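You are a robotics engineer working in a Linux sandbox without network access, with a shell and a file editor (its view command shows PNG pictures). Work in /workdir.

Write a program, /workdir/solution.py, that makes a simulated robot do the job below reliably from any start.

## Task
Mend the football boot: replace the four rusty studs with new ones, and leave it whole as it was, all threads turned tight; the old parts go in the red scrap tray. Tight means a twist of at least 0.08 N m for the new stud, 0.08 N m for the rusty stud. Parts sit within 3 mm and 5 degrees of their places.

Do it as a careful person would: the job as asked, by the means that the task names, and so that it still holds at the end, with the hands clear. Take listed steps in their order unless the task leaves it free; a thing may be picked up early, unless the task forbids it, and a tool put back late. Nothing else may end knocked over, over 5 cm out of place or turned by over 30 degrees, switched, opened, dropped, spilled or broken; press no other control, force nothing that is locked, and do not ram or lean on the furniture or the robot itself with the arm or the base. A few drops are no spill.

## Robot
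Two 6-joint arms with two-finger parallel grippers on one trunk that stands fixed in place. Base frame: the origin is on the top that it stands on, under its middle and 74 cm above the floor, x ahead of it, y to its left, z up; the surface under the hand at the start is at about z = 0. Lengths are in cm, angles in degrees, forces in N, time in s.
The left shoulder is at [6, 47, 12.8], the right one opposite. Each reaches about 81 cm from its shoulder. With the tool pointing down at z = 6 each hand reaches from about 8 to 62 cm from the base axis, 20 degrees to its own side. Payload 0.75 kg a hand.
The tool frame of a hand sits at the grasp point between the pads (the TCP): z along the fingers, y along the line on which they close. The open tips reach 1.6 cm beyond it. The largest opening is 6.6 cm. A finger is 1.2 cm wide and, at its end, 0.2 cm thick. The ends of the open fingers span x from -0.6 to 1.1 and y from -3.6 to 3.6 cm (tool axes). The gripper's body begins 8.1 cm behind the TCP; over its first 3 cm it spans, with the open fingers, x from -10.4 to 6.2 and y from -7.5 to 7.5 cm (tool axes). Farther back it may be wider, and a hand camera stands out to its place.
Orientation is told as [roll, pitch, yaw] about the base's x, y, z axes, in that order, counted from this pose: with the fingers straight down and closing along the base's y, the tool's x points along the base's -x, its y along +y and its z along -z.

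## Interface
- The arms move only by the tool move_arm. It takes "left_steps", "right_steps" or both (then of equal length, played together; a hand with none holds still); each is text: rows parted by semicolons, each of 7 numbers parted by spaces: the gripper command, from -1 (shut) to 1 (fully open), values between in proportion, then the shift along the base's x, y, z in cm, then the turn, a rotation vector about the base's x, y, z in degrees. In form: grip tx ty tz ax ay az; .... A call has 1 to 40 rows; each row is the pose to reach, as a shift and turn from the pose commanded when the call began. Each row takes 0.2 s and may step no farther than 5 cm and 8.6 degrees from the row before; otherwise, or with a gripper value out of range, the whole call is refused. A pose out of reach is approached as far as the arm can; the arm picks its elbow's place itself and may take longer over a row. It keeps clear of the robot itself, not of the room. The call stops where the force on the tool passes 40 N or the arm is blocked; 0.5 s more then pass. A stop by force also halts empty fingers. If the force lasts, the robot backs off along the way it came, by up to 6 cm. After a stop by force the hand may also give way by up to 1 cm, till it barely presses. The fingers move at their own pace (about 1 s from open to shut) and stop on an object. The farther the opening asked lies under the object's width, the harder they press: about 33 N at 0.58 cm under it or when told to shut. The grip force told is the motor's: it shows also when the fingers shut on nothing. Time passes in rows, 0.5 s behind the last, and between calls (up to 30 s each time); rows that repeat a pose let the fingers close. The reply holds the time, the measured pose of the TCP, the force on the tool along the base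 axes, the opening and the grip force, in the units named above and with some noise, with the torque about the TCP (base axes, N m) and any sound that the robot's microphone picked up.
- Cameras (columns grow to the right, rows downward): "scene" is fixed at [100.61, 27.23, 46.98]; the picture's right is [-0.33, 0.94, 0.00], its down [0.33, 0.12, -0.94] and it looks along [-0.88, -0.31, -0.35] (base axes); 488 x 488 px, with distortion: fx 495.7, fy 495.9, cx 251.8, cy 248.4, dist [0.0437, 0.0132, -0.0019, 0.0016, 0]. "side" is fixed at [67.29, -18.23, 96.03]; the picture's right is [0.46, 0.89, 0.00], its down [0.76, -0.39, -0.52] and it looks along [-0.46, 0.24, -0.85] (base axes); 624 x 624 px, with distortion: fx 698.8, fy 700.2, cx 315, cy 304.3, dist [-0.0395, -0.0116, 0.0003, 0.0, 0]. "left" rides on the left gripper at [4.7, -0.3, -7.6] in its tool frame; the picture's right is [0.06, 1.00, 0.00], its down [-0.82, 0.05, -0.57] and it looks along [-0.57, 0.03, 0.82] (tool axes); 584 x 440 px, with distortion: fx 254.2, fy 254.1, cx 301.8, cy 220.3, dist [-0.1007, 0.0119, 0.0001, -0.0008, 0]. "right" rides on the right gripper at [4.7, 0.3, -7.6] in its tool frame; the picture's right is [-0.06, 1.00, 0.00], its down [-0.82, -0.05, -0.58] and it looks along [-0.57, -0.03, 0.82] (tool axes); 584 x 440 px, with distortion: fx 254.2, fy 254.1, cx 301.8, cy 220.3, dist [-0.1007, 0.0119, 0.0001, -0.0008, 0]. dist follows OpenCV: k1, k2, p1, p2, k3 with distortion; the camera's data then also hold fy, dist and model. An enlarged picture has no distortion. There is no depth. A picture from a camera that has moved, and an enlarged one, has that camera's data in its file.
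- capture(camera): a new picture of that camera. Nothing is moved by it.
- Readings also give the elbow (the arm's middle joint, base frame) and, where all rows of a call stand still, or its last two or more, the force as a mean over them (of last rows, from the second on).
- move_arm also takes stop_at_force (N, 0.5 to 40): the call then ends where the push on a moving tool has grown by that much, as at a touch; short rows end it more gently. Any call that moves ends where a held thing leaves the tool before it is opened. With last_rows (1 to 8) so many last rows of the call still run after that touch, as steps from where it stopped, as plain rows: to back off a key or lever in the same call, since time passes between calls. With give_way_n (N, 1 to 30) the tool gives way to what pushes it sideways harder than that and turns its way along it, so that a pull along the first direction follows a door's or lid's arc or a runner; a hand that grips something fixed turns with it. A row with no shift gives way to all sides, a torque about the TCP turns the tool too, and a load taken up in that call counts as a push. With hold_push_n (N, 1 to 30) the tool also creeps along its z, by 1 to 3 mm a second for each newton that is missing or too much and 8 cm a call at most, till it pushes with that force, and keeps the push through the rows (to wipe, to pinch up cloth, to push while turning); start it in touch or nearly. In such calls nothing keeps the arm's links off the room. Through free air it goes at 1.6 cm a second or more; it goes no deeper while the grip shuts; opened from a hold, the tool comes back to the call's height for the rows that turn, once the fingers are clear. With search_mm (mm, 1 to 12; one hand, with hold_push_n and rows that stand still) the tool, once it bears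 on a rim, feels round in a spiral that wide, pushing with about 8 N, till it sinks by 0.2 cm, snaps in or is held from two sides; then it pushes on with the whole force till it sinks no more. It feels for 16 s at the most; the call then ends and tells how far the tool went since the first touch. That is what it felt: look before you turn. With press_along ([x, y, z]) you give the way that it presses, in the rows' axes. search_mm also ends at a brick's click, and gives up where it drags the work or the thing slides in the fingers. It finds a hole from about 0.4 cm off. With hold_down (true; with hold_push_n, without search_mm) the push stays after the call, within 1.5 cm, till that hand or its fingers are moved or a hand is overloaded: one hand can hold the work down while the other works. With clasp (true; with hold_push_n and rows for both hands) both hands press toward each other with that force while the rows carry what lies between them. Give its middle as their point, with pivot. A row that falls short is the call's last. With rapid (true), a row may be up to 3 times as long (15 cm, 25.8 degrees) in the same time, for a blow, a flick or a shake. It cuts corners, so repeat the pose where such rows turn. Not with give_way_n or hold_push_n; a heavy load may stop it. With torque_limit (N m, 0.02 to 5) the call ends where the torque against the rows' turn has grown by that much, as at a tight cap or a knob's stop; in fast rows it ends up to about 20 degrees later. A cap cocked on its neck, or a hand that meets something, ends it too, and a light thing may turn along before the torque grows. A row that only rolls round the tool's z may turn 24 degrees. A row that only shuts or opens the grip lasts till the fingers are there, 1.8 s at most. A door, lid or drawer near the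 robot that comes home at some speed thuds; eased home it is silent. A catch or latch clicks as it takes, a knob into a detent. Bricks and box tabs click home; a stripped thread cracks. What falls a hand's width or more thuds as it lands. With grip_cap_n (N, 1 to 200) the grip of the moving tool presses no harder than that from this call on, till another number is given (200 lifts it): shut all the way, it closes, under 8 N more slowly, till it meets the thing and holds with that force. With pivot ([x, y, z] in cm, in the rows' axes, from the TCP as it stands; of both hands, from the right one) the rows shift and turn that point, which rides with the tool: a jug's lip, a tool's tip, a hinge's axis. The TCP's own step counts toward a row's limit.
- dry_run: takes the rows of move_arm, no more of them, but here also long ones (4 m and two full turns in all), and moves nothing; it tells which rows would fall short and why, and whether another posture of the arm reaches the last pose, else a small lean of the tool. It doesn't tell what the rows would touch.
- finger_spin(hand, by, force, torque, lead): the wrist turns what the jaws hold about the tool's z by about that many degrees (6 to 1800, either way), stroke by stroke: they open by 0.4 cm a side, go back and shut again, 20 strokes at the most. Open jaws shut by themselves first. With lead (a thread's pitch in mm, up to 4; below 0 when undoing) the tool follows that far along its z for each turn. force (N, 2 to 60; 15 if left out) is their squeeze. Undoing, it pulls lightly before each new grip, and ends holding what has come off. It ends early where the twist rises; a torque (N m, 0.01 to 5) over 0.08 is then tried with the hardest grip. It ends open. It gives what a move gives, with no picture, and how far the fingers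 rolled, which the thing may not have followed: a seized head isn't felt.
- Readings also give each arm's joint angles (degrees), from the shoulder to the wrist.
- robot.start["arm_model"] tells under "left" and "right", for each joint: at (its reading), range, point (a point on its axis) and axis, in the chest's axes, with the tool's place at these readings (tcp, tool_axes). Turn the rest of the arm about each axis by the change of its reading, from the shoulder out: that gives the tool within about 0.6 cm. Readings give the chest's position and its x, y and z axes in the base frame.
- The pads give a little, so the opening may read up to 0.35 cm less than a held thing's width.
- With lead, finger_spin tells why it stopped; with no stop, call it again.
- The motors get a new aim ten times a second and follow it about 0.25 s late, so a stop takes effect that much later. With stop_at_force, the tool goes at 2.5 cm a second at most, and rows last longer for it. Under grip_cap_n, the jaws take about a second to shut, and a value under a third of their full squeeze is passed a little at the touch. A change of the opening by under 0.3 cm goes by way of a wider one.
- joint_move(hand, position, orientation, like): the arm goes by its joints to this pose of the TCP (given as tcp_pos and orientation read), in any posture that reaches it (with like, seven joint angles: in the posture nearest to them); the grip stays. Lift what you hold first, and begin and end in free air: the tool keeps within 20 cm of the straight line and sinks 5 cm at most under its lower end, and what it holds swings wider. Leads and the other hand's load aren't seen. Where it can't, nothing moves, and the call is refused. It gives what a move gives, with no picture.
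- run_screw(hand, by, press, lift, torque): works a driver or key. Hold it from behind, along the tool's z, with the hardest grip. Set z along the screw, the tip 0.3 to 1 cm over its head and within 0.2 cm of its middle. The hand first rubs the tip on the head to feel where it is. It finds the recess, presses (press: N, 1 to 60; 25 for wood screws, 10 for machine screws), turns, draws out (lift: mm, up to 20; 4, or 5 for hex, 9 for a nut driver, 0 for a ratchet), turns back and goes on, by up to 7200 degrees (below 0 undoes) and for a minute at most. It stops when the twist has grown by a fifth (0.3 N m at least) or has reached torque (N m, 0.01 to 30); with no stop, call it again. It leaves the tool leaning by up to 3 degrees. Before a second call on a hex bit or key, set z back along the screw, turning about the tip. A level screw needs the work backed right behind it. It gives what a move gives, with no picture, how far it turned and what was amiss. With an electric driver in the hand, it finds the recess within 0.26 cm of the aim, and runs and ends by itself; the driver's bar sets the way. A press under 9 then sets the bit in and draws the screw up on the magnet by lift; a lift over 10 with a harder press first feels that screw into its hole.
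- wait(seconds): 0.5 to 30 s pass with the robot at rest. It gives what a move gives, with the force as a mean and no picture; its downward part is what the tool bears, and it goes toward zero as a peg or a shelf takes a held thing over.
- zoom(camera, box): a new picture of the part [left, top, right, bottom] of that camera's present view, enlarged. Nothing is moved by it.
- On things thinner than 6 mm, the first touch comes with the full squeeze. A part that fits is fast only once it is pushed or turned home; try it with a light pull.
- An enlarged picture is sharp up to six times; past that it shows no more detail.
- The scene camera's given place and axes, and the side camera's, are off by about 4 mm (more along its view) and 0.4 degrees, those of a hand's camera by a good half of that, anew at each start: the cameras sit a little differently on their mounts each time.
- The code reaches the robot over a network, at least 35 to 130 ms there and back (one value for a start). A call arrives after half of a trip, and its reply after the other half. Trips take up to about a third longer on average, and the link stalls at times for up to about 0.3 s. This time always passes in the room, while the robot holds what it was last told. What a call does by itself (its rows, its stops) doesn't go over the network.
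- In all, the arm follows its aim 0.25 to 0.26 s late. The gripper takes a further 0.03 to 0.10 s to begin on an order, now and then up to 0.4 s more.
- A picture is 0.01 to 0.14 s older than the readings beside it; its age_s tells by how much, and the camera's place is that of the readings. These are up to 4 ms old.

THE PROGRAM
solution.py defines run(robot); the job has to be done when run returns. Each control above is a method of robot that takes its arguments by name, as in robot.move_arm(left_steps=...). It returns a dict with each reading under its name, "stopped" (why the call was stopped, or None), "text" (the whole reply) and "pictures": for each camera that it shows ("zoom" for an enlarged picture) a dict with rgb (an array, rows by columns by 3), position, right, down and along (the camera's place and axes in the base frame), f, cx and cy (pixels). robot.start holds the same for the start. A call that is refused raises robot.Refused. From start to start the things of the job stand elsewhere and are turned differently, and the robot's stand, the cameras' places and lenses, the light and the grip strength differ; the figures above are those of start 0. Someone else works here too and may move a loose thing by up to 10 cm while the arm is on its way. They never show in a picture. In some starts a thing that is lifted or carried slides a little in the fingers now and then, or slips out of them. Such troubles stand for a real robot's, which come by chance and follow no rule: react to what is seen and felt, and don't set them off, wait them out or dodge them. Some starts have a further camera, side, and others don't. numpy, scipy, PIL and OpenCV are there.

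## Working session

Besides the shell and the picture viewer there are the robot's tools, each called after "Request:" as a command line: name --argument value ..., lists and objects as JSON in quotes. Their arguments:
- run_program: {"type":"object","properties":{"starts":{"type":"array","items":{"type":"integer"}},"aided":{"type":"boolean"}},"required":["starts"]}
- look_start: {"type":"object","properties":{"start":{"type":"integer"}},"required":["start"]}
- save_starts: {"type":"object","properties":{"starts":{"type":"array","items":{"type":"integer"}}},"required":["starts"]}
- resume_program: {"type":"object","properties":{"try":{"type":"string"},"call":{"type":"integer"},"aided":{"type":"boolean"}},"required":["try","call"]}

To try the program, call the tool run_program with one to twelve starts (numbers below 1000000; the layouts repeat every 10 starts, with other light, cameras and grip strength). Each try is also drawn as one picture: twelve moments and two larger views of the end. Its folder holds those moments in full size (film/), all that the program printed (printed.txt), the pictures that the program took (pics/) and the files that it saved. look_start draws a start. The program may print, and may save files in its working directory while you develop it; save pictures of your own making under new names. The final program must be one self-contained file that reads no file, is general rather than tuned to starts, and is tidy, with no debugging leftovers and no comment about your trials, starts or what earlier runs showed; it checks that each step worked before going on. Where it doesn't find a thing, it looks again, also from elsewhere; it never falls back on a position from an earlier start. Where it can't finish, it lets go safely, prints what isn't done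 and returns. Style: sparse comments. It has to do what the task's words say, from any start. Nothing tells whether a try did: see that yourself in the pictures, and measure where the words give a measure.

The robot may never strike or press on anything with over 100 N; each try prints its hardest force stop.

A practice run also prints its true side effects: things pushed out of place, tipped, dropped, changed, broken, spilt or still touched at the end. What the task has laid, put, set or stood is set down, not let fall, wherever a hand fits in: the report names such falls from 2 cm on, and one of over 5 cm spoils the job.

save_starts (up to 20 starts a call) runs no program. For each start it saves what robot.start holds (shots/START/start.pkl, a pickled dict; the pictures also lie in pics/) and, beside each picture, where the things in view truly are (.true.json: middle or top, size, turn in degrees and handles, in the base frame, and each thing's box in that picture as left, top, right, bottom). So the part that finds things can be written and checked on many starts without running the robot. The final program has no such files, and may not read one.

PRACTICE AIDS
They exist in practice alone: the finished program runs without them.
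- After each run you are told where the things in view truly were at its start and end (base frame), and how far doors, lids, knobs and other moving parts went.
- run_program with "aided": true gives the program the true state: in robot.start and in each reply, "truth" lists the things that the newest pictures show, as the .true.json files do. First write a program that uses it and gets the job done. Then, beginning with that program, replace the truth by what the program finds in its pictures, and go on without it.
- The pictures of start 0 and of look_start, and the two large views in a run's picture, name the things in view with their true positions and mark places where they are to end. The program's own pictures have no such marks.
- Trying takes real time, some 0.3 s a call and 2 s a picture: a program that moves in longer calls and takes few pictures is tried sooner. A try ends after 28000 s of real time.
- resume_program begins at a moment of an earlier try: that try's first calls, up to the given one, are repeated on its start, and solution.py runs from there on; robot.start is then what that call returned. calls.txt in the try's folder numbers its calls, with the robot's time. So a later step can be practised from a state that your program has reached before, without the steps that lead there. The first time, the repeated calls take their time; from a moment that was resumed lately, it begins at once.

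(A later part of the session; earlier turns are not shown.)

```bash
cd /workdir; cat dev/mk.sh; wc -l src/* dev/*; cat src/a_geom.py; cat dev/devlog.py; cat src/b_arm.py
```

```text
#!/bin/bash
# usage: mk.sh [extra dev files]  -> dev solution ; mk.sh final -> stripped
cd /workdir
if [ "$1" = final ]; then cat src/[a-z]_*.py | grep -v '# DEV$' > solution.py; else cat src/a_geom.py dev/devlog.py $(ls src/[b-z]_*.py) "$@" > solution.py; fi
python3 -m py_compile solution.py && wc -l solution.py
   119 src/a_geom.py
   279 src/b_arm.py
   184 src/c_boot.py
   181 src/d_stud.py
   255 src/e_bench.py
   438 src/f_job.py
    20 dev/a2.py
    17 dev/a3.py
    15 dev/a4.py
     9 dev/a5.py
    69 dev/arm0.py
  1862 dev/ba.pkl
    88 dev/ba.py
    42 dev/ba2.py
    46 dev/base.py
    22 dev/cam.py
    11 dev/devlog.py
    30 dev/e1.py
    24 dev/e10.py
    26 dev/e11.py
    22 dev/e12.py
    36 dev/e2.py
    17 dev/e3.py
    16 dev/e4.py
    19 dev/e5.py
    15 dev/e6.py
    22 dev/e7.py
    13 dev/e8.py
    13 dev/e9.py
    40 dev/kin.py
    37 dev/lib.py
     5 dev/mk.sh
    13 dev/mont.py
     1 dev/st0.py
    19 dev/t1.py
    21 dev/t10.py
    52 dev/t2.py
    11 dev/t3.py
     5 dev/t4.py
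     4 dev/t5.py
     5 dev/t6.py
    10 dev/t7.py
    10 dev/t8.py
    12 dev/t9.py
    42 dev/x1.py
    79 dev/x2.py
    14 dev/x3.py
  4290 total
"""Replaces the rusty studs of a football boot with new ones, using the two hand cameras."""
import collections
import contextlib
import itertools

import cv2
import numpy as np
from scipy import ndimage
from scipy.optimize import least_squares, linear_sum_assignment, minimize
from scipy.spatial.transform import Rotation

UP = np.array([0.0, 0.0, 1.0])
TOOL_DOWN = np.diag([-1.0, 1.0, -1.0])
TIP = 1.6


class Trouble(Exception):
    """A step did not work out."""


class OutOfReach(Trouble):
    """An arm has no posture for a step."""


class Bump(Trouble):
    """A move was stopped by a touch."""


def unit(v):
    v = np.asarray(v, float)
    return v / np.maximum(np.linalg.norm(v, axis=-1, keepdims=True), 1e-9)


def turn(vector):
    return Rotation.from_rotvec(np.array(vector, float), degrees=True).as_matrix()


def turn_vector(R):
    return Rotation.from_matrix(R).as_rotvec(degrees=True)


def about(axis, degrees):
    """Rotation matrices about the base axis 0, 1 or 2."""
    a = np.radians(degrees)
    i, j = (axis + 1) % 3, (axis + 2) % 3
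    R = np.zeros(np.shape(a) + (3, 3))
    R[..., axis, axis] = 1
    R[..., i, i] = R[..., j, j] = np.cos(a)
    R[..., j, i] = np.sin(a)
    R[..., i, j] = -np.sin(a)
    return R


def wrap(degrees):
    return (degrees + 180) % 360 - 180


def bearing(v):
    return np.degrees(np.arctan2(v[..., 1], v[..., 0]))


def grid(*values):
    """All combinations of the values, as one flat array for each of them."""
    return [a.ravel() for a in np.meshgrid(*values, indexing='ij')]


def tool_frame(heading, pitch=0.0):
    """Fingers down with the camera on the side of `heading`, then tipped so that the camera rises."""
    return about(2, heading) @ TOOL_DOWN @ about(1, pitch)


def lean_of(R):
    return np.degrees(np.arccos(np.clip(-R[..., 2, 2], -1, 1)))


class Chain:
    """Kinematics of one arm: waist, shoulder, elbow, forearm roll, wrist pitch, wrist roll."""
    JOINTS = [0, 1, 3, 4, 5, 6]
    UPPER, FORE, HAND = np.array([5.955, 0.0, 30.0]), 30.0, 19.98

    def __init__(self, start, hand):
        model = start['arm_model'][hand]
        self.axes = Rotation.from_matrix(np.array(start['chest axes'], float).T).as_matrix()
        self.shoulder = np.array(start['chest position'], float) + self.axes @ model['point'][1]
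        self.sign = np.array([np.sign(model['axis'][0][2]), 1, 1] * 2)[[0, 1, 2, 0, 1, 0]]
        self.limits = np.array(model['range'], float)[self.JOINTS]

    def links(self, q):
        a = np.asarray(q, float) * self.sign
        upper = self.axes @ about(2, a[..., 0]) @ about(1, a[..., 1])
        fore = upper @ about(1, a[..., 2])
        R = fore @ about(2, a[..., 3]) @ about(1, a[..., 4]) @ about(2, a[..., 5])
        elbow = self.shoulder + upper @ self.UPPER
        wrist = elbow + fore[..., 2] * self.FORE
        return elbow, wrist, wrist + R[..., 2] * self.HAND, R

    def pose(self, q):
        return self.links(q)[2:]

    def jacobian(self, q):
        p, R = self.pose(q + np.vstack([np.zeros(6), 0.01 * np.eye(6)]))
        return np.hstack([p[1:] - p[0], turn_vector(R[1:] @ R[0].T)]).T / 0.01

    def solve(self, p, R):
        """Joint angles for poses; the elbow angle is NaN out of reach."""
        w = (p - R[..., 2] * self.HAND - self.shoulder) @ self.axes
        upper, kink = np.linalg.norm(self.UPPER), np.arctan2(self.UPPER[0], self.UPPER[2])
        c = ((w ** 2).sum(-1) - upper ** 2 - self.FORE ** 2) / (2 * upper * self.FORE)
        bend = np.arccos(np.clip(c, -1, 1))
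        slope = np.arctan2(np.hypot(w[..., 0], w[..., 1]), w[..., 2])
        slope = slope - np.arctan2(self.FORE * np.sin(bend), upper + self.FORE * np.cos(bend))
        a = [np.degrees(x) for x in (np.arctan2(w[..., 1], w[..., 0]), slope - kink, bend + kink)]
        M = np.swapaxes(self.axes @ about(2, a[0]) @ about(1, a[1] + a[2]), -1, -2) @ R
        s = np.where(M[..., 0, 2] < 0, -1, 1)
        a += [np.degrees(x) for x in (np.arctan2(s * M[..., 1, 2], s * M[..., 0, 2]),
                                      s * np.arccos(np.clip(M[..., 2, 2], -1, 1)),
                                      np.arctan2(s * M[..., 2, 1], -s * M[..., 2, 0]))]
        a[2] = np.where(c > 1, np.nan, a[2])
        return np.stack(a, -1) * self.sign


import pickle  # DEV
np.set_printoptions(precision=2, suppress=True, linewidth=200)  # DEV
LOG, TRUTH, PICS, TAG = [], [], [], ['']  # DEV
def keep(arm, picture, q): PICS.append(dict(tag=TAG[0], hand=arm.hand, q=q, gap=arm.gap, errors=arm.errors.copy(), t=arm.reply['time_s'], truth=list(TRUTH), pic={**picture, 'rgb': cv2.imencode('.png', picture['rgb'])[1]}))  # DEV
def dump(robot): pickle.dump(dict(log=LOG, pics=PICS, start={**robot.start, 'pictures': {k: {**v, 'rgb': cv2.imencode('.png', v['rgb'])[1]} for k, v in robot.start['pictures'].items()}}), open('log.pkl', 'wb'))  # DEV
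def true(name, T=None): return [t for t in (TRUTH if T is None else T) if t['name'] == name]  # DEV
def nearest(kind, P): return min([(round(float(np.linalg.norm(np.array(t['centre']) - P)), 2), t['centre'], t['tilt'], t['yaw']) for t in true(kind + ' stud')], default=None)  # DEV
DEVFILE = open('dev.txt', 'w') if 'FakeRobot' not in globals() and 'glob' not in globals() else None  # DEV
def note(*a): print(*a, file=DEVFILE, flush=True)  # DEV


def block(x, y, z, step=2.4):
    sides = [np.linspace(a, b, int(np.ceil((b - a) / step)) + 1) for a, b in (x, y, z)]
    points = np.array(list(itertools.product(*sides)))
    return points[sum(np.isin(points[:, i], s[[0, -1]]) for i, s in enumerate(sides)) > 0]


BODY = np.vstack([block((-3.8, 4.4), (-7.6, 7.6), (-11.3, -8.1), 3.2), block((5.5, 7.5), (-1, 1), (-9.6, -7.2)),
                  block((-11.8, -4), (-2.6, 2.6), (-15.5, -10.6), 5.2), block((-3.3, 3.3), (-3.3, 3.3), (-23, -14), 4.5)])


def finger_points(gap):
    points = []
    for d in (0, 0.7, 1.5, 2.4, 3.5, 4.8, 6.2, 8):
        half, thick = 0.6 + 0.4 * d if d < 7 else 2.3, min(0.2 + 0.36 * d, 2.2)
        points += [(x * half, s * (gap / 2 + t), TIP - d) for x in (-1, 0, 1) for s in (-1, 1) for t in (0, thick)]
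    return np.array(points)


def box(xy, yaw, half_x, half_y, low, high):
    return np.array([xy[0], xy[1], (low + high) / 2, yaw, half_x, half_y, (high - low) / 2])


def box_distance(points, boxes):
    """Distance of each point to the nearest box; below zero inside."""
    nearest = np.full(points.shape[:-1], np.inf)
    for b in boxes:
        d = np.abs((points - b[:3]) @ about(2, b[3])) - b[4:]
        nearest = np.minimum(nearest, np.linalg.norm(np.maximum(d, 0), axis=-1) + np.minimum(d.max(-1), 0))
    return nearest


class Arm:
    """One arm, with the corrections that turn its readings into true poses."""

    def __init__(self, robot, hand):
        self.robot, self.hand = robot, hand
        self.chain = Chain(robot.start, hand)
        self.errors = np.zeros(15)  # joint offsets, shift of the base, shift and turn of the camera
        self.gap_asked = 6.6
        self.read(robot.start)
        self.command, self.white = self.q, None
        self.lens = robot.start['pictures'][hand]
        p, R = self.chain.pose(np.array(robot.start['arm_model'][hand]['at'])[Chain.JOINTS])
        position, axes = picture_pose(self.lens)
        self.mount = R.T @ (position - p), R.T @ axes

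    def read(self, reply):
        self.reply = reply
        self.gap = reply[self.hand + '_finger_gap']
        R = Rotation.from_euler('xyz', reply[self.hand + '_orientation'], degrees=True).as_matrix()
        q = np.array(reply[self.hand + '_joint angles'], float)[Chain.JOINTS]
        self.q = self.refine(q, reply[self.hand + '_tcp_pos'], R @ TOOL_DOWN, 0.04)
        self.p, self.R = self.pose(self.q)
        self.twist = -self.R[:, 2] @ reply[self.hand + '_torque']

    def correct(self, errors):
        self.errors = errors
        self.p, self.R = self.pose(self.q)

    def refine(self, q, p, R, spread):
        """Sharpens rounded joint angles with a pose that was read with them."""
        p0, R0 = self.chain.pose(q)
        weight = np.repeat([1 / 0.015, 1 / 0.04], 3)
        A = np.vstack([self.chain.jacobian(q) * weight[:, None], np.eye(6) / spread])
        b = np.r_[np.r_[p - p0, turn_vector(R @ R0.T)] * weight, np.zeros(6)]
        return q + np.linalg.lstsq(A, b, rcond=None)[0]

    def pose(self, q, errors=None):
        errors = self.errors if errors is None else errors
        p, R = self.chain.pose(q + errors[:6])
        return p + errors[6:9], R

    def camera(self, q, errors=None):
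        errors = self.errors if errors is None else errors
        p, R = self.pose(q, errors)
        return p + R @ (self.mount[0] + errors[9:12]), R @ turn(errors[12:]) @ self.mount[1]

    def solve(self, p, R):
        return self.chain.solve(p - self.errors[6:9], R) - self.errors[:6]

    def slack(self, q):
        """Degrees left to the joint limits, a stretched elbow or a straight wrist."""
        limits = self.chain.limits
        room = np.minimum(q - limits[:, 0], limits[:, 1] - q).min(-1) - 3
        others = [q[..., 2] - 22, np.abs(q[..., 4]) - 12, 80 - np.abs(q[..., 3])]
        return np.nan_to_num(np.min([room] + others, axis=0), nan=-99)

    def clearance(self, q, boxes, gap=None):
        elbow, wrist, p, R = self.chain.links(q + self.errors[:6])
        fingers = finger_points(self.gap_asked if gap is None else gap)
        hand = p[..., None, :] + np.vstack([fingers, BODY]) @ np.swapaxes(R, -1, -2)
        fore = wrist[..., None, :] + np.linspace(0, 1, 9)[:, None] * (elbow - wrist)[..., None, :]
        points = np.concatenate([hand, fore], -2) + self.errors[6:9]
        margin = np.repeat([0, 0.6, 4.5], [len(fingers), len(BODY), 9])
        return (np.minimum(box_distance(points, boxes), points[..., 2] + 0.3) - margin).min(-1)

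    def lead(self, q):
        """How far a command must lead each joint to carry the arm's weight, and to overcome its friction."""
        elbow, wrist, p, _ = self.chain.links(q)
        out = unit((wrist - self.chain.shoulder) * [1, 1, 0])
        reach = ((elbow + wrist + p) / 3 - self.chain.shoulder) @ out
        weight = [0, -0.036 * reach, -0.013 * ((wrist + p) / 2 - elbow) @ out, 0, -0.01 * (p - wrist) @ out, 0]
        return np.array(weight), np.array([0.18, 0.35 + 0.022 * reach, 0.45, 0.2, 0.25, 0.25])

    def send(self, q):
        q = np.clip(q, self.chain.limits[:, 0] + 1, self.chain.limits[:, 1] - 1)
        p, R = self.chain.pose(q)
        angles = Rotation.from_matrix(R @ TOOL_DOWN).as_euler('xyz', degrees=True)
        before = self.q
        try:
            self.read(self.robot.joint_move(hand=self.hand, position=p.tolist(), orientation=angles.tolist(),
                                            like=np.insert(q, 2, 0).tolist()))
        except self.robot.Refused as refusal:
            raise Trouble(f'the {self.hand} arm cannot go there: {refusal}')
        LOG.append(('send', self.hand, before, q, self.q, self.reply['time_s'], self.reply['stopped'], self.reply[self.hand + '_contact_force']))  # DEV
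        self.command = self.q if self.reply['stopped'] else q
        if self.reply['stopped']:
            raise Bump(f'the {self.hand} arm {self.reply["stopped"]}')

    def go(self, q):
        weight, friction = self.lead(q)
        self.send(q + weight + np.clip(2 * (q - self.q), -1, 1) * friction * 0.7)

    def exits(self, q, boxes, room):
        """Postures on the way up from this one that are reached without coming nearer to anything."""
        p, R = self.pose(q)
        shifts = np.vstack([np.outer((5, 11, 18), way) for way in (UP, -R[:, 2], unit(UP - R[:, 2]))])
        raised = self.solve(p + shifts, R)
        raised[:, 5] = q[5] + wrap(raised[:, 5] - q[5])
        raised = np.vstack([q, raised[self.slack(raised) > -2]])
        raised = np.vstack([raised - np.array([0, lift, 0, 0, 0, 0]) for lift in (0, 12, 28)])
        return raised[self.clearance(np.linspace(q, raised, 8), boxes).min(0) >= room]

    def travel(self, goal, boxes):
        """Goes to a posture, first rising at either end as far as the way needs it."""
        ends = np.minimum(self.clearance(np.array([self.q, goal]), boxes) - 0.25, 2)
        swing = np.minimum(np.abs(goal - self.q)[:5].max() / 10, 2)

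        def clear(a, b):
            part = np.linspace(0, 1, int(np.clip(np.abs(a - b).max() / 2, 8, 60)))
            wanted = np.minimum(ends[0] + 6 * part, ends[1] + 6 * (1 - part)).clip(max=max(swing, ends.min()))
            return (self.clearance(a + np.outer(part, b - a), boxes) >= wanted).all()

        way = self.q, goal
        if not clear(*way):
            ways = itertools.product(self.exits(self.q, boxes, ends[0]), self.exits(goal, boxes, ends[1]))
            ways = sorted(ways, key=lambda w: np.abs(np.diff([self.q, *w, goal], axis=0))[:, :5].max(1).sum())
            way = next((w for w in ways[:40] + ways[40::6] if clear(*w)), None)
            if way is None:
                raise Trouble(f'no clear way for the {self.hand} arm')
        for before, q in zip((self.q, *way), (*way, goal)):
            if np.any(q != before):
                self.go(q)

    def settle(self, goal, across=0.06, height=0.1, angle=1.0, tries=8, push=0.8):
        """Works the tool against the joints' friction until it truly stands in the pose of this posture."""
        p, R = self.pose(goal)
        scale = np.array([across, across, height, angle, angle, 3 * angle])
        last = np.zeros(6)
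        for attempt in range(tries + 1):
            error = np.r_[p - self.p, turn_vector(R @ self.R.T)] / scale
            LOG.append(('settle', attempt, error * scale))  # DEV
            if attempt == tries or max(np.hypot(*error[:2]), abs(error[2]), np.linalg.norm(error[3:])) < 1:
                return np.linalg.norm(p - self.p)
            A = np.vstack([self.chain.jacobian(self.q + self.errors[:6]) / scale[:, None],
                           np.diag([0.3, 1.0, 0.5, 0.5, 0.3, 0.1])])
            step = np.linalg.lstsq(A, np.r_[error, np.zeros(6)], rcond=None)[0]
            push = np.where(step * last > 0.6 * last ** 2, push + 0.15, np.where(step * last < 0, 0.7, push))
            share = np.clip(step / [0.06, 0.12, 0.12, 0.15, 0.12, 0.6], -1, 1)
            weight, friction = self.lead(self.q)
            self.send(self.q + weight + step + share * friction * np.minimum(push, 1.5))
            last = step

    def creep(self, place, R, step, limit):
        """Feels its way up or down over a place; whether it was held back before going `limit` far."""
        start, stalls = self.p[2], 0
        while stalls < 2 and abs(self.p[2] - start) < limit:
            z = self.p[2]
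            try:
                self.settle(self.solve(np.r_[place[:2], z + step], R), tries=1, push=1.0)
            except Bump:
                return True
            stalls = stalls + 1 if (self.p[2] - z) / step < 0.25 else 0
        return stalls == 2

    def rest(self):
        """Centres the command in the friction, so that the arm does not creep."""
        self.go(self.q)

    def rows(self, turns, **options):
        """Rolls the tool about its own axis, clockwise as seen from behind."""
        axis, grip = self.chain.pose(self.command)[1][:, 2], self.gap_asked / 3.3 - 1
        text = '; '.join('{:.4f} 0 0 0 {:.4f} {:.4f} {:.4f}'.format(grip, *(axis * angle)) for angle in turns)
        try:
            self.read(self.robot.move_arm(**{self.hand + '_steps': text}, **options))
        except self.robot.Refused as refusal:
            raise Trouble(f'the {self.hand} wrist cannot turn: {refusal}')
        LOG.append(('rows', self.hand, turns[-1], self.gap_asked, self.q, self.reply['time_s'], self.reply['stopped'], self.gap, self.twist))  # DEV
        rolled = self.command + np.r_[np.zeros(5), turns[-1] * self.chain.sign[5]]
        self.command = self.q if self.reply['stopped'] else rolled
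        return self.reply['stopped']

    def roll(self, angle, **options):
        return self.rows(np.linspace(0, angle, int(abs(angle) / 23.8) + 2)[1:], **options)

    def grip(self, gap):
        if gap != self.gap_asked:
            self.gap_asked = gap
            self.rows([0])

    def look(self, point=None, radius=None):
        """A picture from the hand's camera, enlarged round a point if one is given."""
        if point is None:
            reply = self.robot.capture(camera=self.hand)
            picture = reply['pictures'][self.hand]
        else:
            whole = View(self.lens, self, self.q)
            size = np.array([whole.width, whole.height])
            half = np.clip(radius * whole.f[0] / np.linalg.norm(point - whole.p), 37, 200) * size / size[1]
            centre = np.clip(whole.project(point), half + 1, size - half - 1)
            frame = np.r_[centre - half, centre + half].round().astype(int).tolist()
            reply = self.robot.zoom(camera=self.hand, box=frame)
            picture = reply['pictures']['zoom']
        TRUTH[:] = reply.get('truth', [])  # DEV
        position, axes = picture_pose(picture)
        R = axes @ self.mount[1].T
        q = self.refine(self.q, position - R @ self.mount[0], R, 0.1)
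        keep(self, picture, q)  # DEV
        return View(picture, self, q)


def picture_pose(picture):
    axes = np.array([picture['right'], picture['down'], picture['along']], float).T
    return np.array(picture['position'], float), Rotation.from_matrix(axes).as_matrix()


class View:
    """A hand camera's picture and the posture in which it was taken."""

    def __init__(self, picture, arm, q):
        self.arm, self.q, self.gap = arm, q, arm.gap
        self.rgb = picture['rgb']
        self.height, self.width = self.rgb.shape[:2]
        self.f = np.array([picture['f'], picture.get('fy', picture['f'])], float)
        self.centre = np.array([picture['cx'], picture['cy']], float)
        self.dist = np.array(picture.get('dist', np.zeros(5)), float)
        self.place()

    def place(self, errors=None):
        self.p, self.R = self.arm.camera(self.q, errors)

    def distort(self, xy):
        k1, k2, p1, p2, k3 = self.dist
        x, y = xy[..., 0], xy[..., 1]
        r2 = np.minimum(x * x + y * y, 3.5)
        g = 1 + r2 * (k1 + r2 * (k2 + r2 * k3))
        return np.stack([x * g + 2 * p1 * x * y + p2 * (r2 + 2 * x * x),
                         y * g + p1 * (r2 + 2 * y * y) + 2 * p2 * x * y], -1)

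    def project(self, points):
        d = (points - self.p) @ self.R
        return self.distort(d[..., :2] / np.maximum(d[..., 2:], 1e-2)) * self.f + self.centre

    def inside(self, uv, border=0):
        return ((uv >= border) & (uv < np.array([self.width, self.height]) - 1 - border)).all(-1)

    def rays(self, uv):
        """Directions of pixels, in the camera's axes."""
        seen = (np.asarray(uv, float) - self.centre) / self.f
        xy = seen.copy()
        for _ in range(12):
            xy += seen - self.distort(xy)
        return np.concatenate([xy, np.ones_like(xy[..., :1])], -1)

    def on_level(self, uv, z):
        d = self.rays(uv) @ self.R.T
        return self.p + d * (z - self.p[2]) / np.minimum(d[..., 2:], -1e-3)
```

```bash
cd /workdir; cat src/c_boot.py; cat src/d_stud.py
```

```text
# The boot in its own frame, heel towards +y.
SOLE_Z, SEAT_Z = 14.03, 14.5
INLAY = np.array([(-1.79, 0.31), (1.99, 0.31), (1.09, 4.62), (1.69, 8.3), (-1.58, 8.3), (-0.89, 4.61)])
SEATS = np.array([(-2.25, 10.5), (2.35, 10.5), (-3.2, -1.9), (3.5, -1.9), (-3.0, -7.5), (2.9, -7.5)])
SOLE = np.array([(0, -14.2), (3, -12), (4.7, -7.5), (5, -3), (3.8, 5), (3.8, 10.5), (2.5, 13.3), (0, 14.2),
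                 (-2.5, 13.3), (-3.8, 10.5), (-3.6, 5), (-4.8, -3), (-4.7, -7.5), (-3, -12)])
# Stud outlines as (radius, height over the middle of the collar).
NEW_SHAPE = np.array([(0, -0.9), (0.23, -0.9), (0.23, -0.4), (0.86, -0.4), (0.86, 0.4), (0.8, 0.4), (0.55, 1.18),
                      (0.43, 1.3), (0, 1.3)])
RUSTY_SHAPE = np.array([(0, -0.9), (0.23, -0.9), (0.23, -0.4), (0.86, -0.4), (0.86, 0.4), (0.8, 0.4), (0.7, 0.78),
                        (0.58, 0.88), (0, 0.88)])
RING = 0.46


def circle(n):
    a = np.linspace(0, 2 * np.pi, n, endpoint=False)
    return np.c_[np.cos(a), np.sin(a), np.zeros(n)]


def sample(image, uv):
    flat = np.clip(uv, -9, 9999).reshape(-1, 2).astype(np.float32)
    grid = np.resize(flat, (-(-len(flat) // 1024), 1024, 2))
    values = cv2.remap(image, grid, None, cv2.INTER_LINEAR)
    return values.reshape((-1,) + image.shape[2:])[:len(flat)].reshape(uv.shape[:-1] + image.shape[2:])


def unhidden(view):
    """1 for the pixels that the fingers, or a stud between them, do not cover."""
    p, R = view.arm.pose(view.q)
    points = finger_points(view.gap)
    parts = [points[(points[:, 1] * side > 0) & (points[:, 2] < near) & (points[:, 2] > far)]
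             for side in (-1, 1) for near, far in ((2, -3.5), (-3, -9))]
    if view.gap < 2.2:
        parts.append(block((-1.1, 1.1), (-1, 1), (0, 2)))
    mask = np.zeros((view.height, view.width), np.uint8)
    for part in parts:
        cv2.fillConvexPoly(mask, cv2.convexHull(view.project(p + part @ R.T).clip(-2e4, 2e4).astype(np.int32)), 1)
    return (cv2.distanceTransform(1 - mask, cv2.DIST_L2, 3) > 0.025 * view.f[0]).astype(np.float32)


def top_view(view, image, z, corner, size, step):
    """The picture as it lies on a level plane; rows run along x, columns along y."""
    x, y = np.meshgrid(*[corner[i] + step * np.arange(int(size[i] / step)) for i in (0, 1)], indexing='ij')
    points = np.stack([x, y, np.full_like(x, z)], -1)
    rays = unit(points - view.p)
    seen = (rays @ view.R[:, 2] > 0.5) & (rays[..., 2] < -0.35)
    return sample(image, view.project(points)) * seen.reshape(seen.shape + (1,) * (image.ndim - 2))


def place_points(pose, points):
    """Points of the boot in the base frame; a pose is x, y, z and a turn about the middle of the sole."""
    middle = SOLE_Z * UP
    return (points - middle) @ turn(pose[3:]).T + middle + pose[:3]


def spot_boot(view, yaws):
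    """Rough pose of the boot from its blue inlay and pale sole, or None."""
    rgb = cv2.GaussianBlur(view.rgb.astype(np.float32), (0, 0), 1)
    r, g, b = np.moveaxis(rgb, -1, 0)
    blue = (b > 1.35 * r) & (b > 1.2 * g) & (b > 50)
    pale = (rgb.min(-1) > 0.72 * rgb.max(-1)) & (g > 0.55 * np.percentile(g, 99))
    maps = np.dstack([blue, pale, ~blue & ~pale]).astype(np.float32) * unhidden(view)[..., None]
    step, corner, half = 0.3, np.array([-10.0, -45.0]), 57
    top = top_view(view, maps, SOLE_Z, corner, (90, 90), step)
    best = 0, None
    for yaw in yaws:
        sole, inlay = [cv2.fillPoly(np.zeros((2 * half + 1,) * 2, np.float32), [np.int32(
            16 * ((outline @ about(2, yaw)[:2, :2].T)[:, ::-1] / step + half))], 1, shift=4) for outline in (SOLE, INLAY)]
        rim = cv2.dilate(sole, np.ones((9, 9))) - sole
        pattern = np.dstack([8 * inlay - 2 * sole, 0.4 * sole - 3 * inlay - 0.6 * rim, 0.3 * rim - 0.4 * sole - 3 * inlay])
        _, score, _, (column, row) = cv2.minMaxLoc(cv2.matchTemplate(top, pattern.astype(np.float32), cv2.TM_CCORR))
        blue_area = (top[row:, column:][:2 * half + 1, :2 * half + 1, 0] * inlay).sum() * step ** 2
        if score > best[0] and blue_area > 4:
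            best = score, np.r_[corner + step * (np.array([row, column]) + half), 0, 0, 0, yaw]
    return best[1]


def outline_marks(view, pose, states):
    """Edge points of the inlay, the rusty studs and the empty sockets: place, outward direction, colour channel."""
    t = np.linspace(0.12, 0.88, 7)[:, None, None]
    corners = np.c_[INLAY, np.full(6, SOLE_Z)]
    sides = np.roll(corners, -1, 0) - corners
    points = [(corners + t * sides).reshape(-1, 3)]
    tangents = [np.tile(sides, (7, 1))]
    kinds = [0] * 42
    ring = circle(12)
    for seat, state in zip(SEATS, states):
        if state == 'empty':
            points.append(np.r_[seat, SEAT_Z] + RING * ring)
            tangents.append(np.cross(UP, ring))
            kinds += [2] * 12
    points, tangents = np.vstack(points), np.vstack(tangents)
    along = unit(view.project(place_points(pose, points + 0.01 * tangents)) - view.project(place_points(pose, points)))
    normals = along[:, ::-1] * [-1, 1]
    hull = np.vstack([radius * circle(48) + (height + 0.4) * UP for radius, height in RUSTY_SHAPE[[3, 4, 6, 7]]])
    for seat, state in zip(SEATS, states):
        if state == 'rusty':
            solid = np.r_[seat, SEAT_Z] + hull
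            outermost = (view.project(place_points(pose, solid)) @ ring[:, :2].T).argmax(0)
            points, normals = np.vstack([points, solid[outermost]]), np.vstack([normals, ring[:, :2]])
            kinds += [1] * 12
    return points, normals, np.array(kinds)


def find_edges(view, channels, free, pose, states, reach):
    """Where those edges lie in the picture, within `reach` pixels of where they are expected."""
    points, normals, kinds = outline_marks(view, pose, states)
    world = place_points(pose, points)
    offsets = np.arange(-reach - 2.5, reach + 2.6, 0.5)
    uv = view.project(world)[:, None] + offsets[:, None] * normals[:, None]
    profile = sample(channels, uv)[np.arange(len(kinds)), :, kinds]
    drop = ndimage.correlate1d(profile, np.array([1, 2, 3, 2, 0, -2, -3, -2, -1]) / 8)[:, 4:-4]
    k = drop.argmax(1).clip(1, drop.shape[1] - 2)
    a, b, c = [drop[np.arange(len(k)), k + i] for i in (-1, 0, 1)]
    shift = offsets[k + 4] + 0.25 * (c - a) / np.maximum(2 * b - a - c, 1e-6)
    found = view.project(world) + shift[:, None] * normals
    visible = (sample(free, found) > 0.99) & view.inside(found, 5) & (unit(world - view.p) @ view.R[:, 2] > 0.55)
    good = visible & (b >= np.maximum(a, c)) & (b > np.array([0.1, 0.035, 0.1])[kinds])
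    return points[good], normals[good], found[good], kinds[good], good.sum() / max(visible.sum(), 1)


def edge_errors(view, pose):
    points, normals, found, kinds, _ = view.edges
    miss = ((view.project(place_points(pose, points)) - found) * normals).sum(1) - 0.4 * (kinds < 2)
    return miss / np.array([0.3, 0.6, 0.3])[kinds]


def fit_view(view, guess, states):
    """Fits the boot to one picture and keeps the edges found in the view; False if it does not match."""
    rgb = view.rgb.astype(np.float32)
    uv = view.project(place_points(guess, np.c_[block((-2.5, 2.5), (-11, 12), (0, 0), 1)[:, :2], np.full(144, SOLE_Z)]))
    colours = sample(rgb * unhidden(view)[..., None], uv)
    colours = colours[colours.min(1) >= 0.7 * colours.min(1).max()]
    view.white = np.maximum(np.median(colours, 0), 1)
    r, g, b = np.moveaxis(rgb / view.white, -1, 0)
    channels = np.dstack([b - r, r - np.maximum(g, b), -b]).astype(np.float32)
    free, pose = unhidden(view), guess
    for reach in (10, 6, 3, 2):
        view.edges = find_edges(view, channels, free, pose, states, reach)
        pose = least_squares(lambda x: np.r_[edge_errors(view, x) / reach, (x - guess) / [1, 1, 0.5, 2, 2, 3]],
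                             pose, loss='cauchy', max_nfev=12).x
    view.boot = pose
    close = np.abs(edge_errors(view, pose)) < 3
    return close.sum() >= 22 and close.mean() * view.edges[4] > 0.65


def seat_states(views, pose):
    """'rusty', 'new' or 'empty' for each seat, by the colours seen at its middle."""
    votes = np.zeros((len(SEATS), 3))
    for view in views:
        rgb = view.rgb.astype(np.float32) / view.white
        free = unhidden(view)
        for i, seat in enumerate(SEATS):
            top, ring = [view.project(place_points(pose, np.r_[seat, z] + 0.38 * circle(12))) for z in (15.2, SEAT_Z)]
            if sample(free, np.vstack([top, ring])).min() > 0.99:
                r, g, b = np.median(sample(rgb, top), 0)
                rusty = r > 1.35 * g
                r, g, b = np.median(sample(rgb, ring), 0)
                votes[i, 0 if rusty else 2 if g > 1.3 * b and r > g else 1] += 1
    return [('rusty', 'new', 'empty')[v.argmax()] if v.any() else None for v in votes]


def calibrate(arm, views):
    """Finds the arm's joint offsets and camera mount from pictures of the boot; returns its pose and the misfit."""
    spread = np.r_[4, 1.5, 1.5, 4, 4, 4, 0.4, 0.4, 0.3, 0.25, 0.25, 0.25, 0.3, 0.3, 0.3]

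    def boot(x):
        return np.r_[x[15:17], 0, 0, 0, x[17]]

    def errors(x):
        for view in views:
            view.place(x[:15])
        drift = (arm.pose(postures, x[:15])[0] - arm.chain.pose(postures)[0]).mean(0)
        return np.concatenate([edge_errors(view, boot(x)) / 3 for view in views] + [x[:15] / spread, drift[:2] / 0.4])

    postures = np.array([view.q for view in views])
    x = np.r_[arm.errors, np.median([view.boot[[0, 1, 5]] for view in views], 0)]
    for loss in ('linear', 'soft_l1'):
        x = least_squares(errors, x, loss=loss, f_scale=2, x_scale='jac', max_nfev=25).x
    errors(x)
    arm.correct(x[:15])
    return boot(x), np.array([np.median(np.abs(edge_errors(view, boot(x)))) for view in views])


def surface(shape, step=0.11):
    """Points, normals and areas that cover a stud."""
    points, normals, areas = [], [], []
    for a, b in zip(shape, shape[1:]):
        length = np.linalg.norm(b - a)
        rings = max(1, round(length / step))
        for t in (np.arange(rings) + 0.5) / rings:
            radius, height = a + t * (b - a)
            ring = circle(max(6, int(5 * radius / step)))
            points.append(radius * ring + height * UP)
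            normals.append(((b - a)[1] * ring - (b - a)[0] * UP) / length)
            areas.append(np.full(len(ring), 2 * np.pi * radius * length / rings / len(ring)))
    return np.vstack(points), np.vstack(normals), np.concatenate(areas)


SURFACES = {'new': surface(NEW_SHAPE), 'rusty': surface(RUSTY_SHAPE)}


def axis_of(tilt, heading):
    return about(2, heading) @ about(1, tilt) @ UP


class Stud:
    """A loose stud: the middle of its collar and its axis from pin to tip."""

    def __init__(self, kind, centre, axis=UP, match=0.0):
        self.kind, self.centre, self.axis, self.match = kind, np.array(centre, float), np.array(axis, float), match
        self.promise, self.seen_by = 2.0, None

    @property
    def tilt(self):
        return np.degrees(np.arccos(np.clip(self.axis[2], -1, 1)))


def likeness(view, kind, blur=1.0):
    """From 0 to 1, how much each pixel looks like bare steel, rust, the board's wood or the red tray."""
    r, g, b = np.moveaxis(cv2.GaussianBlur(view.rgb.astype(np.float32), (0, 0), blur) / view.arm.white + 0.01, -1, 0)
    if kind == 'rusty':
        tests = (r / g - 1.4) / 0.2, (g / b - 1.08) / 0.12, (r - g) / 0.03
    elif kind == 'board':
        tests = (r / g - 0.95) / 0.15, (1.6 - r / g) / 0.1, (g / b - 1.15) / 0.1, (g - 0.1) / 0.05
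    elif kind == 'tray':
        tests = (r / g - 1.3) / 0.3, (r - g) / 0.05
    else:
        green = g > 1.09 * np.maximum(r, b)
        mat = [np.median(c[green]) if green.mean() > 0.05 else v for c, v in ((r / g, 0.7), (g, 0.5))]
        grey = np.minimum(r, b) / np.maximum(np.maximum(r, g), b / 1.1)
        tests = (grey - mat[0] - 0.04) / (0.91 - mat[0]), (g / mat[1] - 0.58) / 0.17
    return np.prod(np.clip(tests, 0, 1), 0).astype(np.float32)


def appearance(view, kind, centre, axis):
    """Where the stud's visible facets lie in a picture, how large they are, and how well they show."""
    points, normals, areas = SURFACES[kind]
    side = unit(np.cross(axis, [0.31, 0.47, 0.83]) + 1e-9)
    R = np.column_stack([side, np.cross(axis, side), axis])
    eye = (view.p - centre) @ R
    sight = points - eye
    distance = np.linalg.norm(sight, axis=1)
    facing = -(sight * normals).sum(1) / distance
    through = points + sight * ((-0.4 - points[:, 2]) / sight[:, 2])[:, None]
    behind_collar = (points[:, 2] < -0.41) & (eye[2] > -0.4) & (np.hypot(*through[:, :2].T) < 0.88)
    keep = (facing > 0) & ~behind_collar
    shows = np.ones(keep.sum())
    if kind == 'new':
        # Polished steel looks grey only where it mirrors the room; elsewhere it mirrors the mat.
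        mirrored = (sight / distance[:, None] + 2 * facing[:, None] * normals)[keep] @ R[2]
        shows = 1 / (1 + np.exp(-mirrored / 0.13))
    size = (areas * facing / distance ** 2)[keep] * (eye @ eye)
    world = centre + points[keep] @ R.T
    return world, size * np.linalg.norm(view.p - view.focus) ** 2 / (eye @ eye), shows


def stud_score(views, kind, centre, axis):
    """How much of the pictures a stud in this pose explains, and the most that it could."""
    score = most = 0
    for view in views:
        world, size, shows = appearance(view, kind, centre, axis)
        seen, free = sample(view.evidence, view.project(world)).T
        score += (size * free * shows * (2 * seen - shows)).sum()
        most += (size * free * shows ** 2).sum()
    return score / len(views), most / len(views)


def gather_evidence(views, kind, near):
    for view in views:
        view.focus = near
        blur = 0.04 * view.f[0] / np.linalg.norm(near - view.p)
        view.evidence = np.dstack([cv2.GaussianBlur(likeness(view, kind), (0, 0), blur), unhidden(view)])


def best_pose(views, kind, pose, start, scale):
    """Maximises the score over the parameters of `pose`, which gives centre, axis and a penalty."""
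    def cost(x):
        centre, axis, penalty = pose(x)
        return penalty - stud_score(views, kind, centre, axis)[0]

    simplex = np.vstack([start, start + np.diag(scale)])
    result = minimize(cost, start, method='Nelder-Mead', options=dict(initial_simplex=simplex, xatol=0.01, fatol=1e-3))
    centre, axis, _ = pose(result.x)
    score, most = stud_score(views, kind, centre, axis)
    return -result.fun, Stud(kind, centre, axis, score / max(most, 0.5))


def fit_stud(views, kind, near):
    """The pose of the stud lying near a point, from enlarged pictures taken from different sides."""
    gather_evidence(views, kind, near)
    step, half = 0.1, 2.2
    blobs = np.array([np.mean([cv2.GaussianBlur(top_view(
        view, np.prod(view.evidence, -1), z, near[:2] - half, (2 * half,) * 2, step), (0, 0), 4) ** 0.5 for view in views], 0)
        for z in near[2] + np.arange(-0.5, 2.6, 0.25)])
    level, row, column = np.unravel_index(blobs.argmax(), blobs.shape)
    blob = near + [row * step - half, column * step - half, level * 0.25 - 0.5]
    guesses = []
    for tilt, heading in [(0, 0), (180, 0)] + list(itertools.product((90, 111), range(0, 360, 20))):
        axis = axis_of(tilt, heading)
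        parts = [appearance(view, kind, blob, axis) for view in views]
        centre = 2 * blob - np.mean([(size * shows) @ world / (size * shows).sum() for world, size, shows in parts], 0)
        guesses.append((stud_score(views, kind, centre, axis)[0], tilt, heading, centre))
    fits = []
    for tilt in (0, 90, 111, 180):
        ranked = sorted((g for g in guesses if g[1] == tilt), key=lambda g: -g[0])
        opposite = [g for g in ranked if abs(wrap(g[2] - ranked[0][2])) > 100][:1]
        for _, _, heading, centre in ranked[:1] + opposite:
            fits.append(best_pose(views, kind, lambda x: (x[:3], axis_of(tilt, 100 * x[3]), 0),
                                  np.r_[centre, heading / 100], [0.15, 0.15, 0.3, 0.1]))
    fits.sort(key=lambda fit: -fit[0])
    LOG.append(('fit', [(round(float(s), 2), round(f.tilt)) for s, f in fits[:4]]))  # DEV
    return fits[0][1]


def stands_out(views, stud):
    """Whether the fit is to a thing of a stud's size rather than to a wide patch of its colour."""
    beside = [stud_score(views, stud.kind, stud.centre + 1.8 * way, stud.axis)[0] for way in circle(8)]
    return np.sort(beside)[4] < 0


def refit_stud(view, stud):
    """The stud's pose as one more picture shows it."""
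    gather_evidence([view], stud.kind, stud.centre)
    return best_pose([view], stud.kind, lambda x: (stud.centre + x, stud.axis, 0.6 * x @ x), np.zeros(3), [0.15] * 3)[1]


def spot_studs(view, kind):
    """Points on the table where a picture shows a spot of a stud's colour and size."""
    evidence = likeness(view, kind, 0.7) * unhidden(view)
    spots = (evidence > 0.45).astype(np.uint8)
    if kind == 'rusty':
        spots = cv2.morphologyEx(spots, cv2.MORPH_OPEN, np.ones((4, 4)))
    _, _, stats, middles = cv2.connectedComponentsWithStats(spots)
    points = view.on_level(middles[1:], 1.3)
    scale = view.f[0] / ((points - view.p) @ view.R[:, 2])
    area, size = stats[1:, 4] / scale ** 2, stats[1:, 2:4].max(1) / scale
    return points[(area > (1 if kind == 'rusty' else 0.2)) & (size < 3.8) & (size ** 2 < 7 * area)]


def fit_rectangle(views, kind, z, half, near=(32, 0, 0), skip=None):
    """Middle and yaw of the board or the tray, and the share of it that is seen."""
    maps = [np.dstack([likeness(view, kind) - 0.5, np.ones_like(view.rgb[..., 0])]).astype(np.float32)
            * unhidden(view)[..., None] for view in views]
    found = np.array(near)
    searches = (0.6, 72, np.arange(-90, 90, 6)), (0.15, 13.5, np.arange(-6, 6.1, 1.5))
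    for step, reach, yaws in searches if skip is None else [(0.3, 15, np.arange(-12, 13, 4))]:
        votes, seen = np.moveaxis(sum(top_view(view, image, z, found[:2] - reach, (2 * reach,) * 2, step)
                                      for view, image in zip(views, maps)), -1, 0)
        votes = (votes / np.maximum(seen, 1)).astype(np.float32)
        n = int(12 / step)
        cells = np.stack(np.meshgrid(*[np.arange(-n, n + 1) * step] * 2, indexing='ij'), -1)
        fits = []
        for yaw in found[2] + yaws:
            outside = (np.abs(cells @ about(2, yaw)[:2, :2]) - half).max(-1)
            pattern = np.clip(-outside / step, -1, 1) * (outside < 1.5)
            inside = cv2.matchTemplate(np.maximum(votes, 0), (outside < 0).astype(np.float32), cv2.TM_CCORR)
            score = cv2.matchTemplate(votes, pattern.astype(np.float32), cv2.TM_CCORR) + 0.5 * inside
            _, best, _, (column, row) = cv2.minMaxLoc(score)
            fits.append((best, 2 * inside[row, column] * step ** 2, (row + n) * step, (column + n) * step, yaw))
        _, area, x, y, yaw = max(fits)
        found = np.array([found[0] - reach + x, found[1] - reach + y, yaw])
    return found, area / (4 * half.prod())
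```

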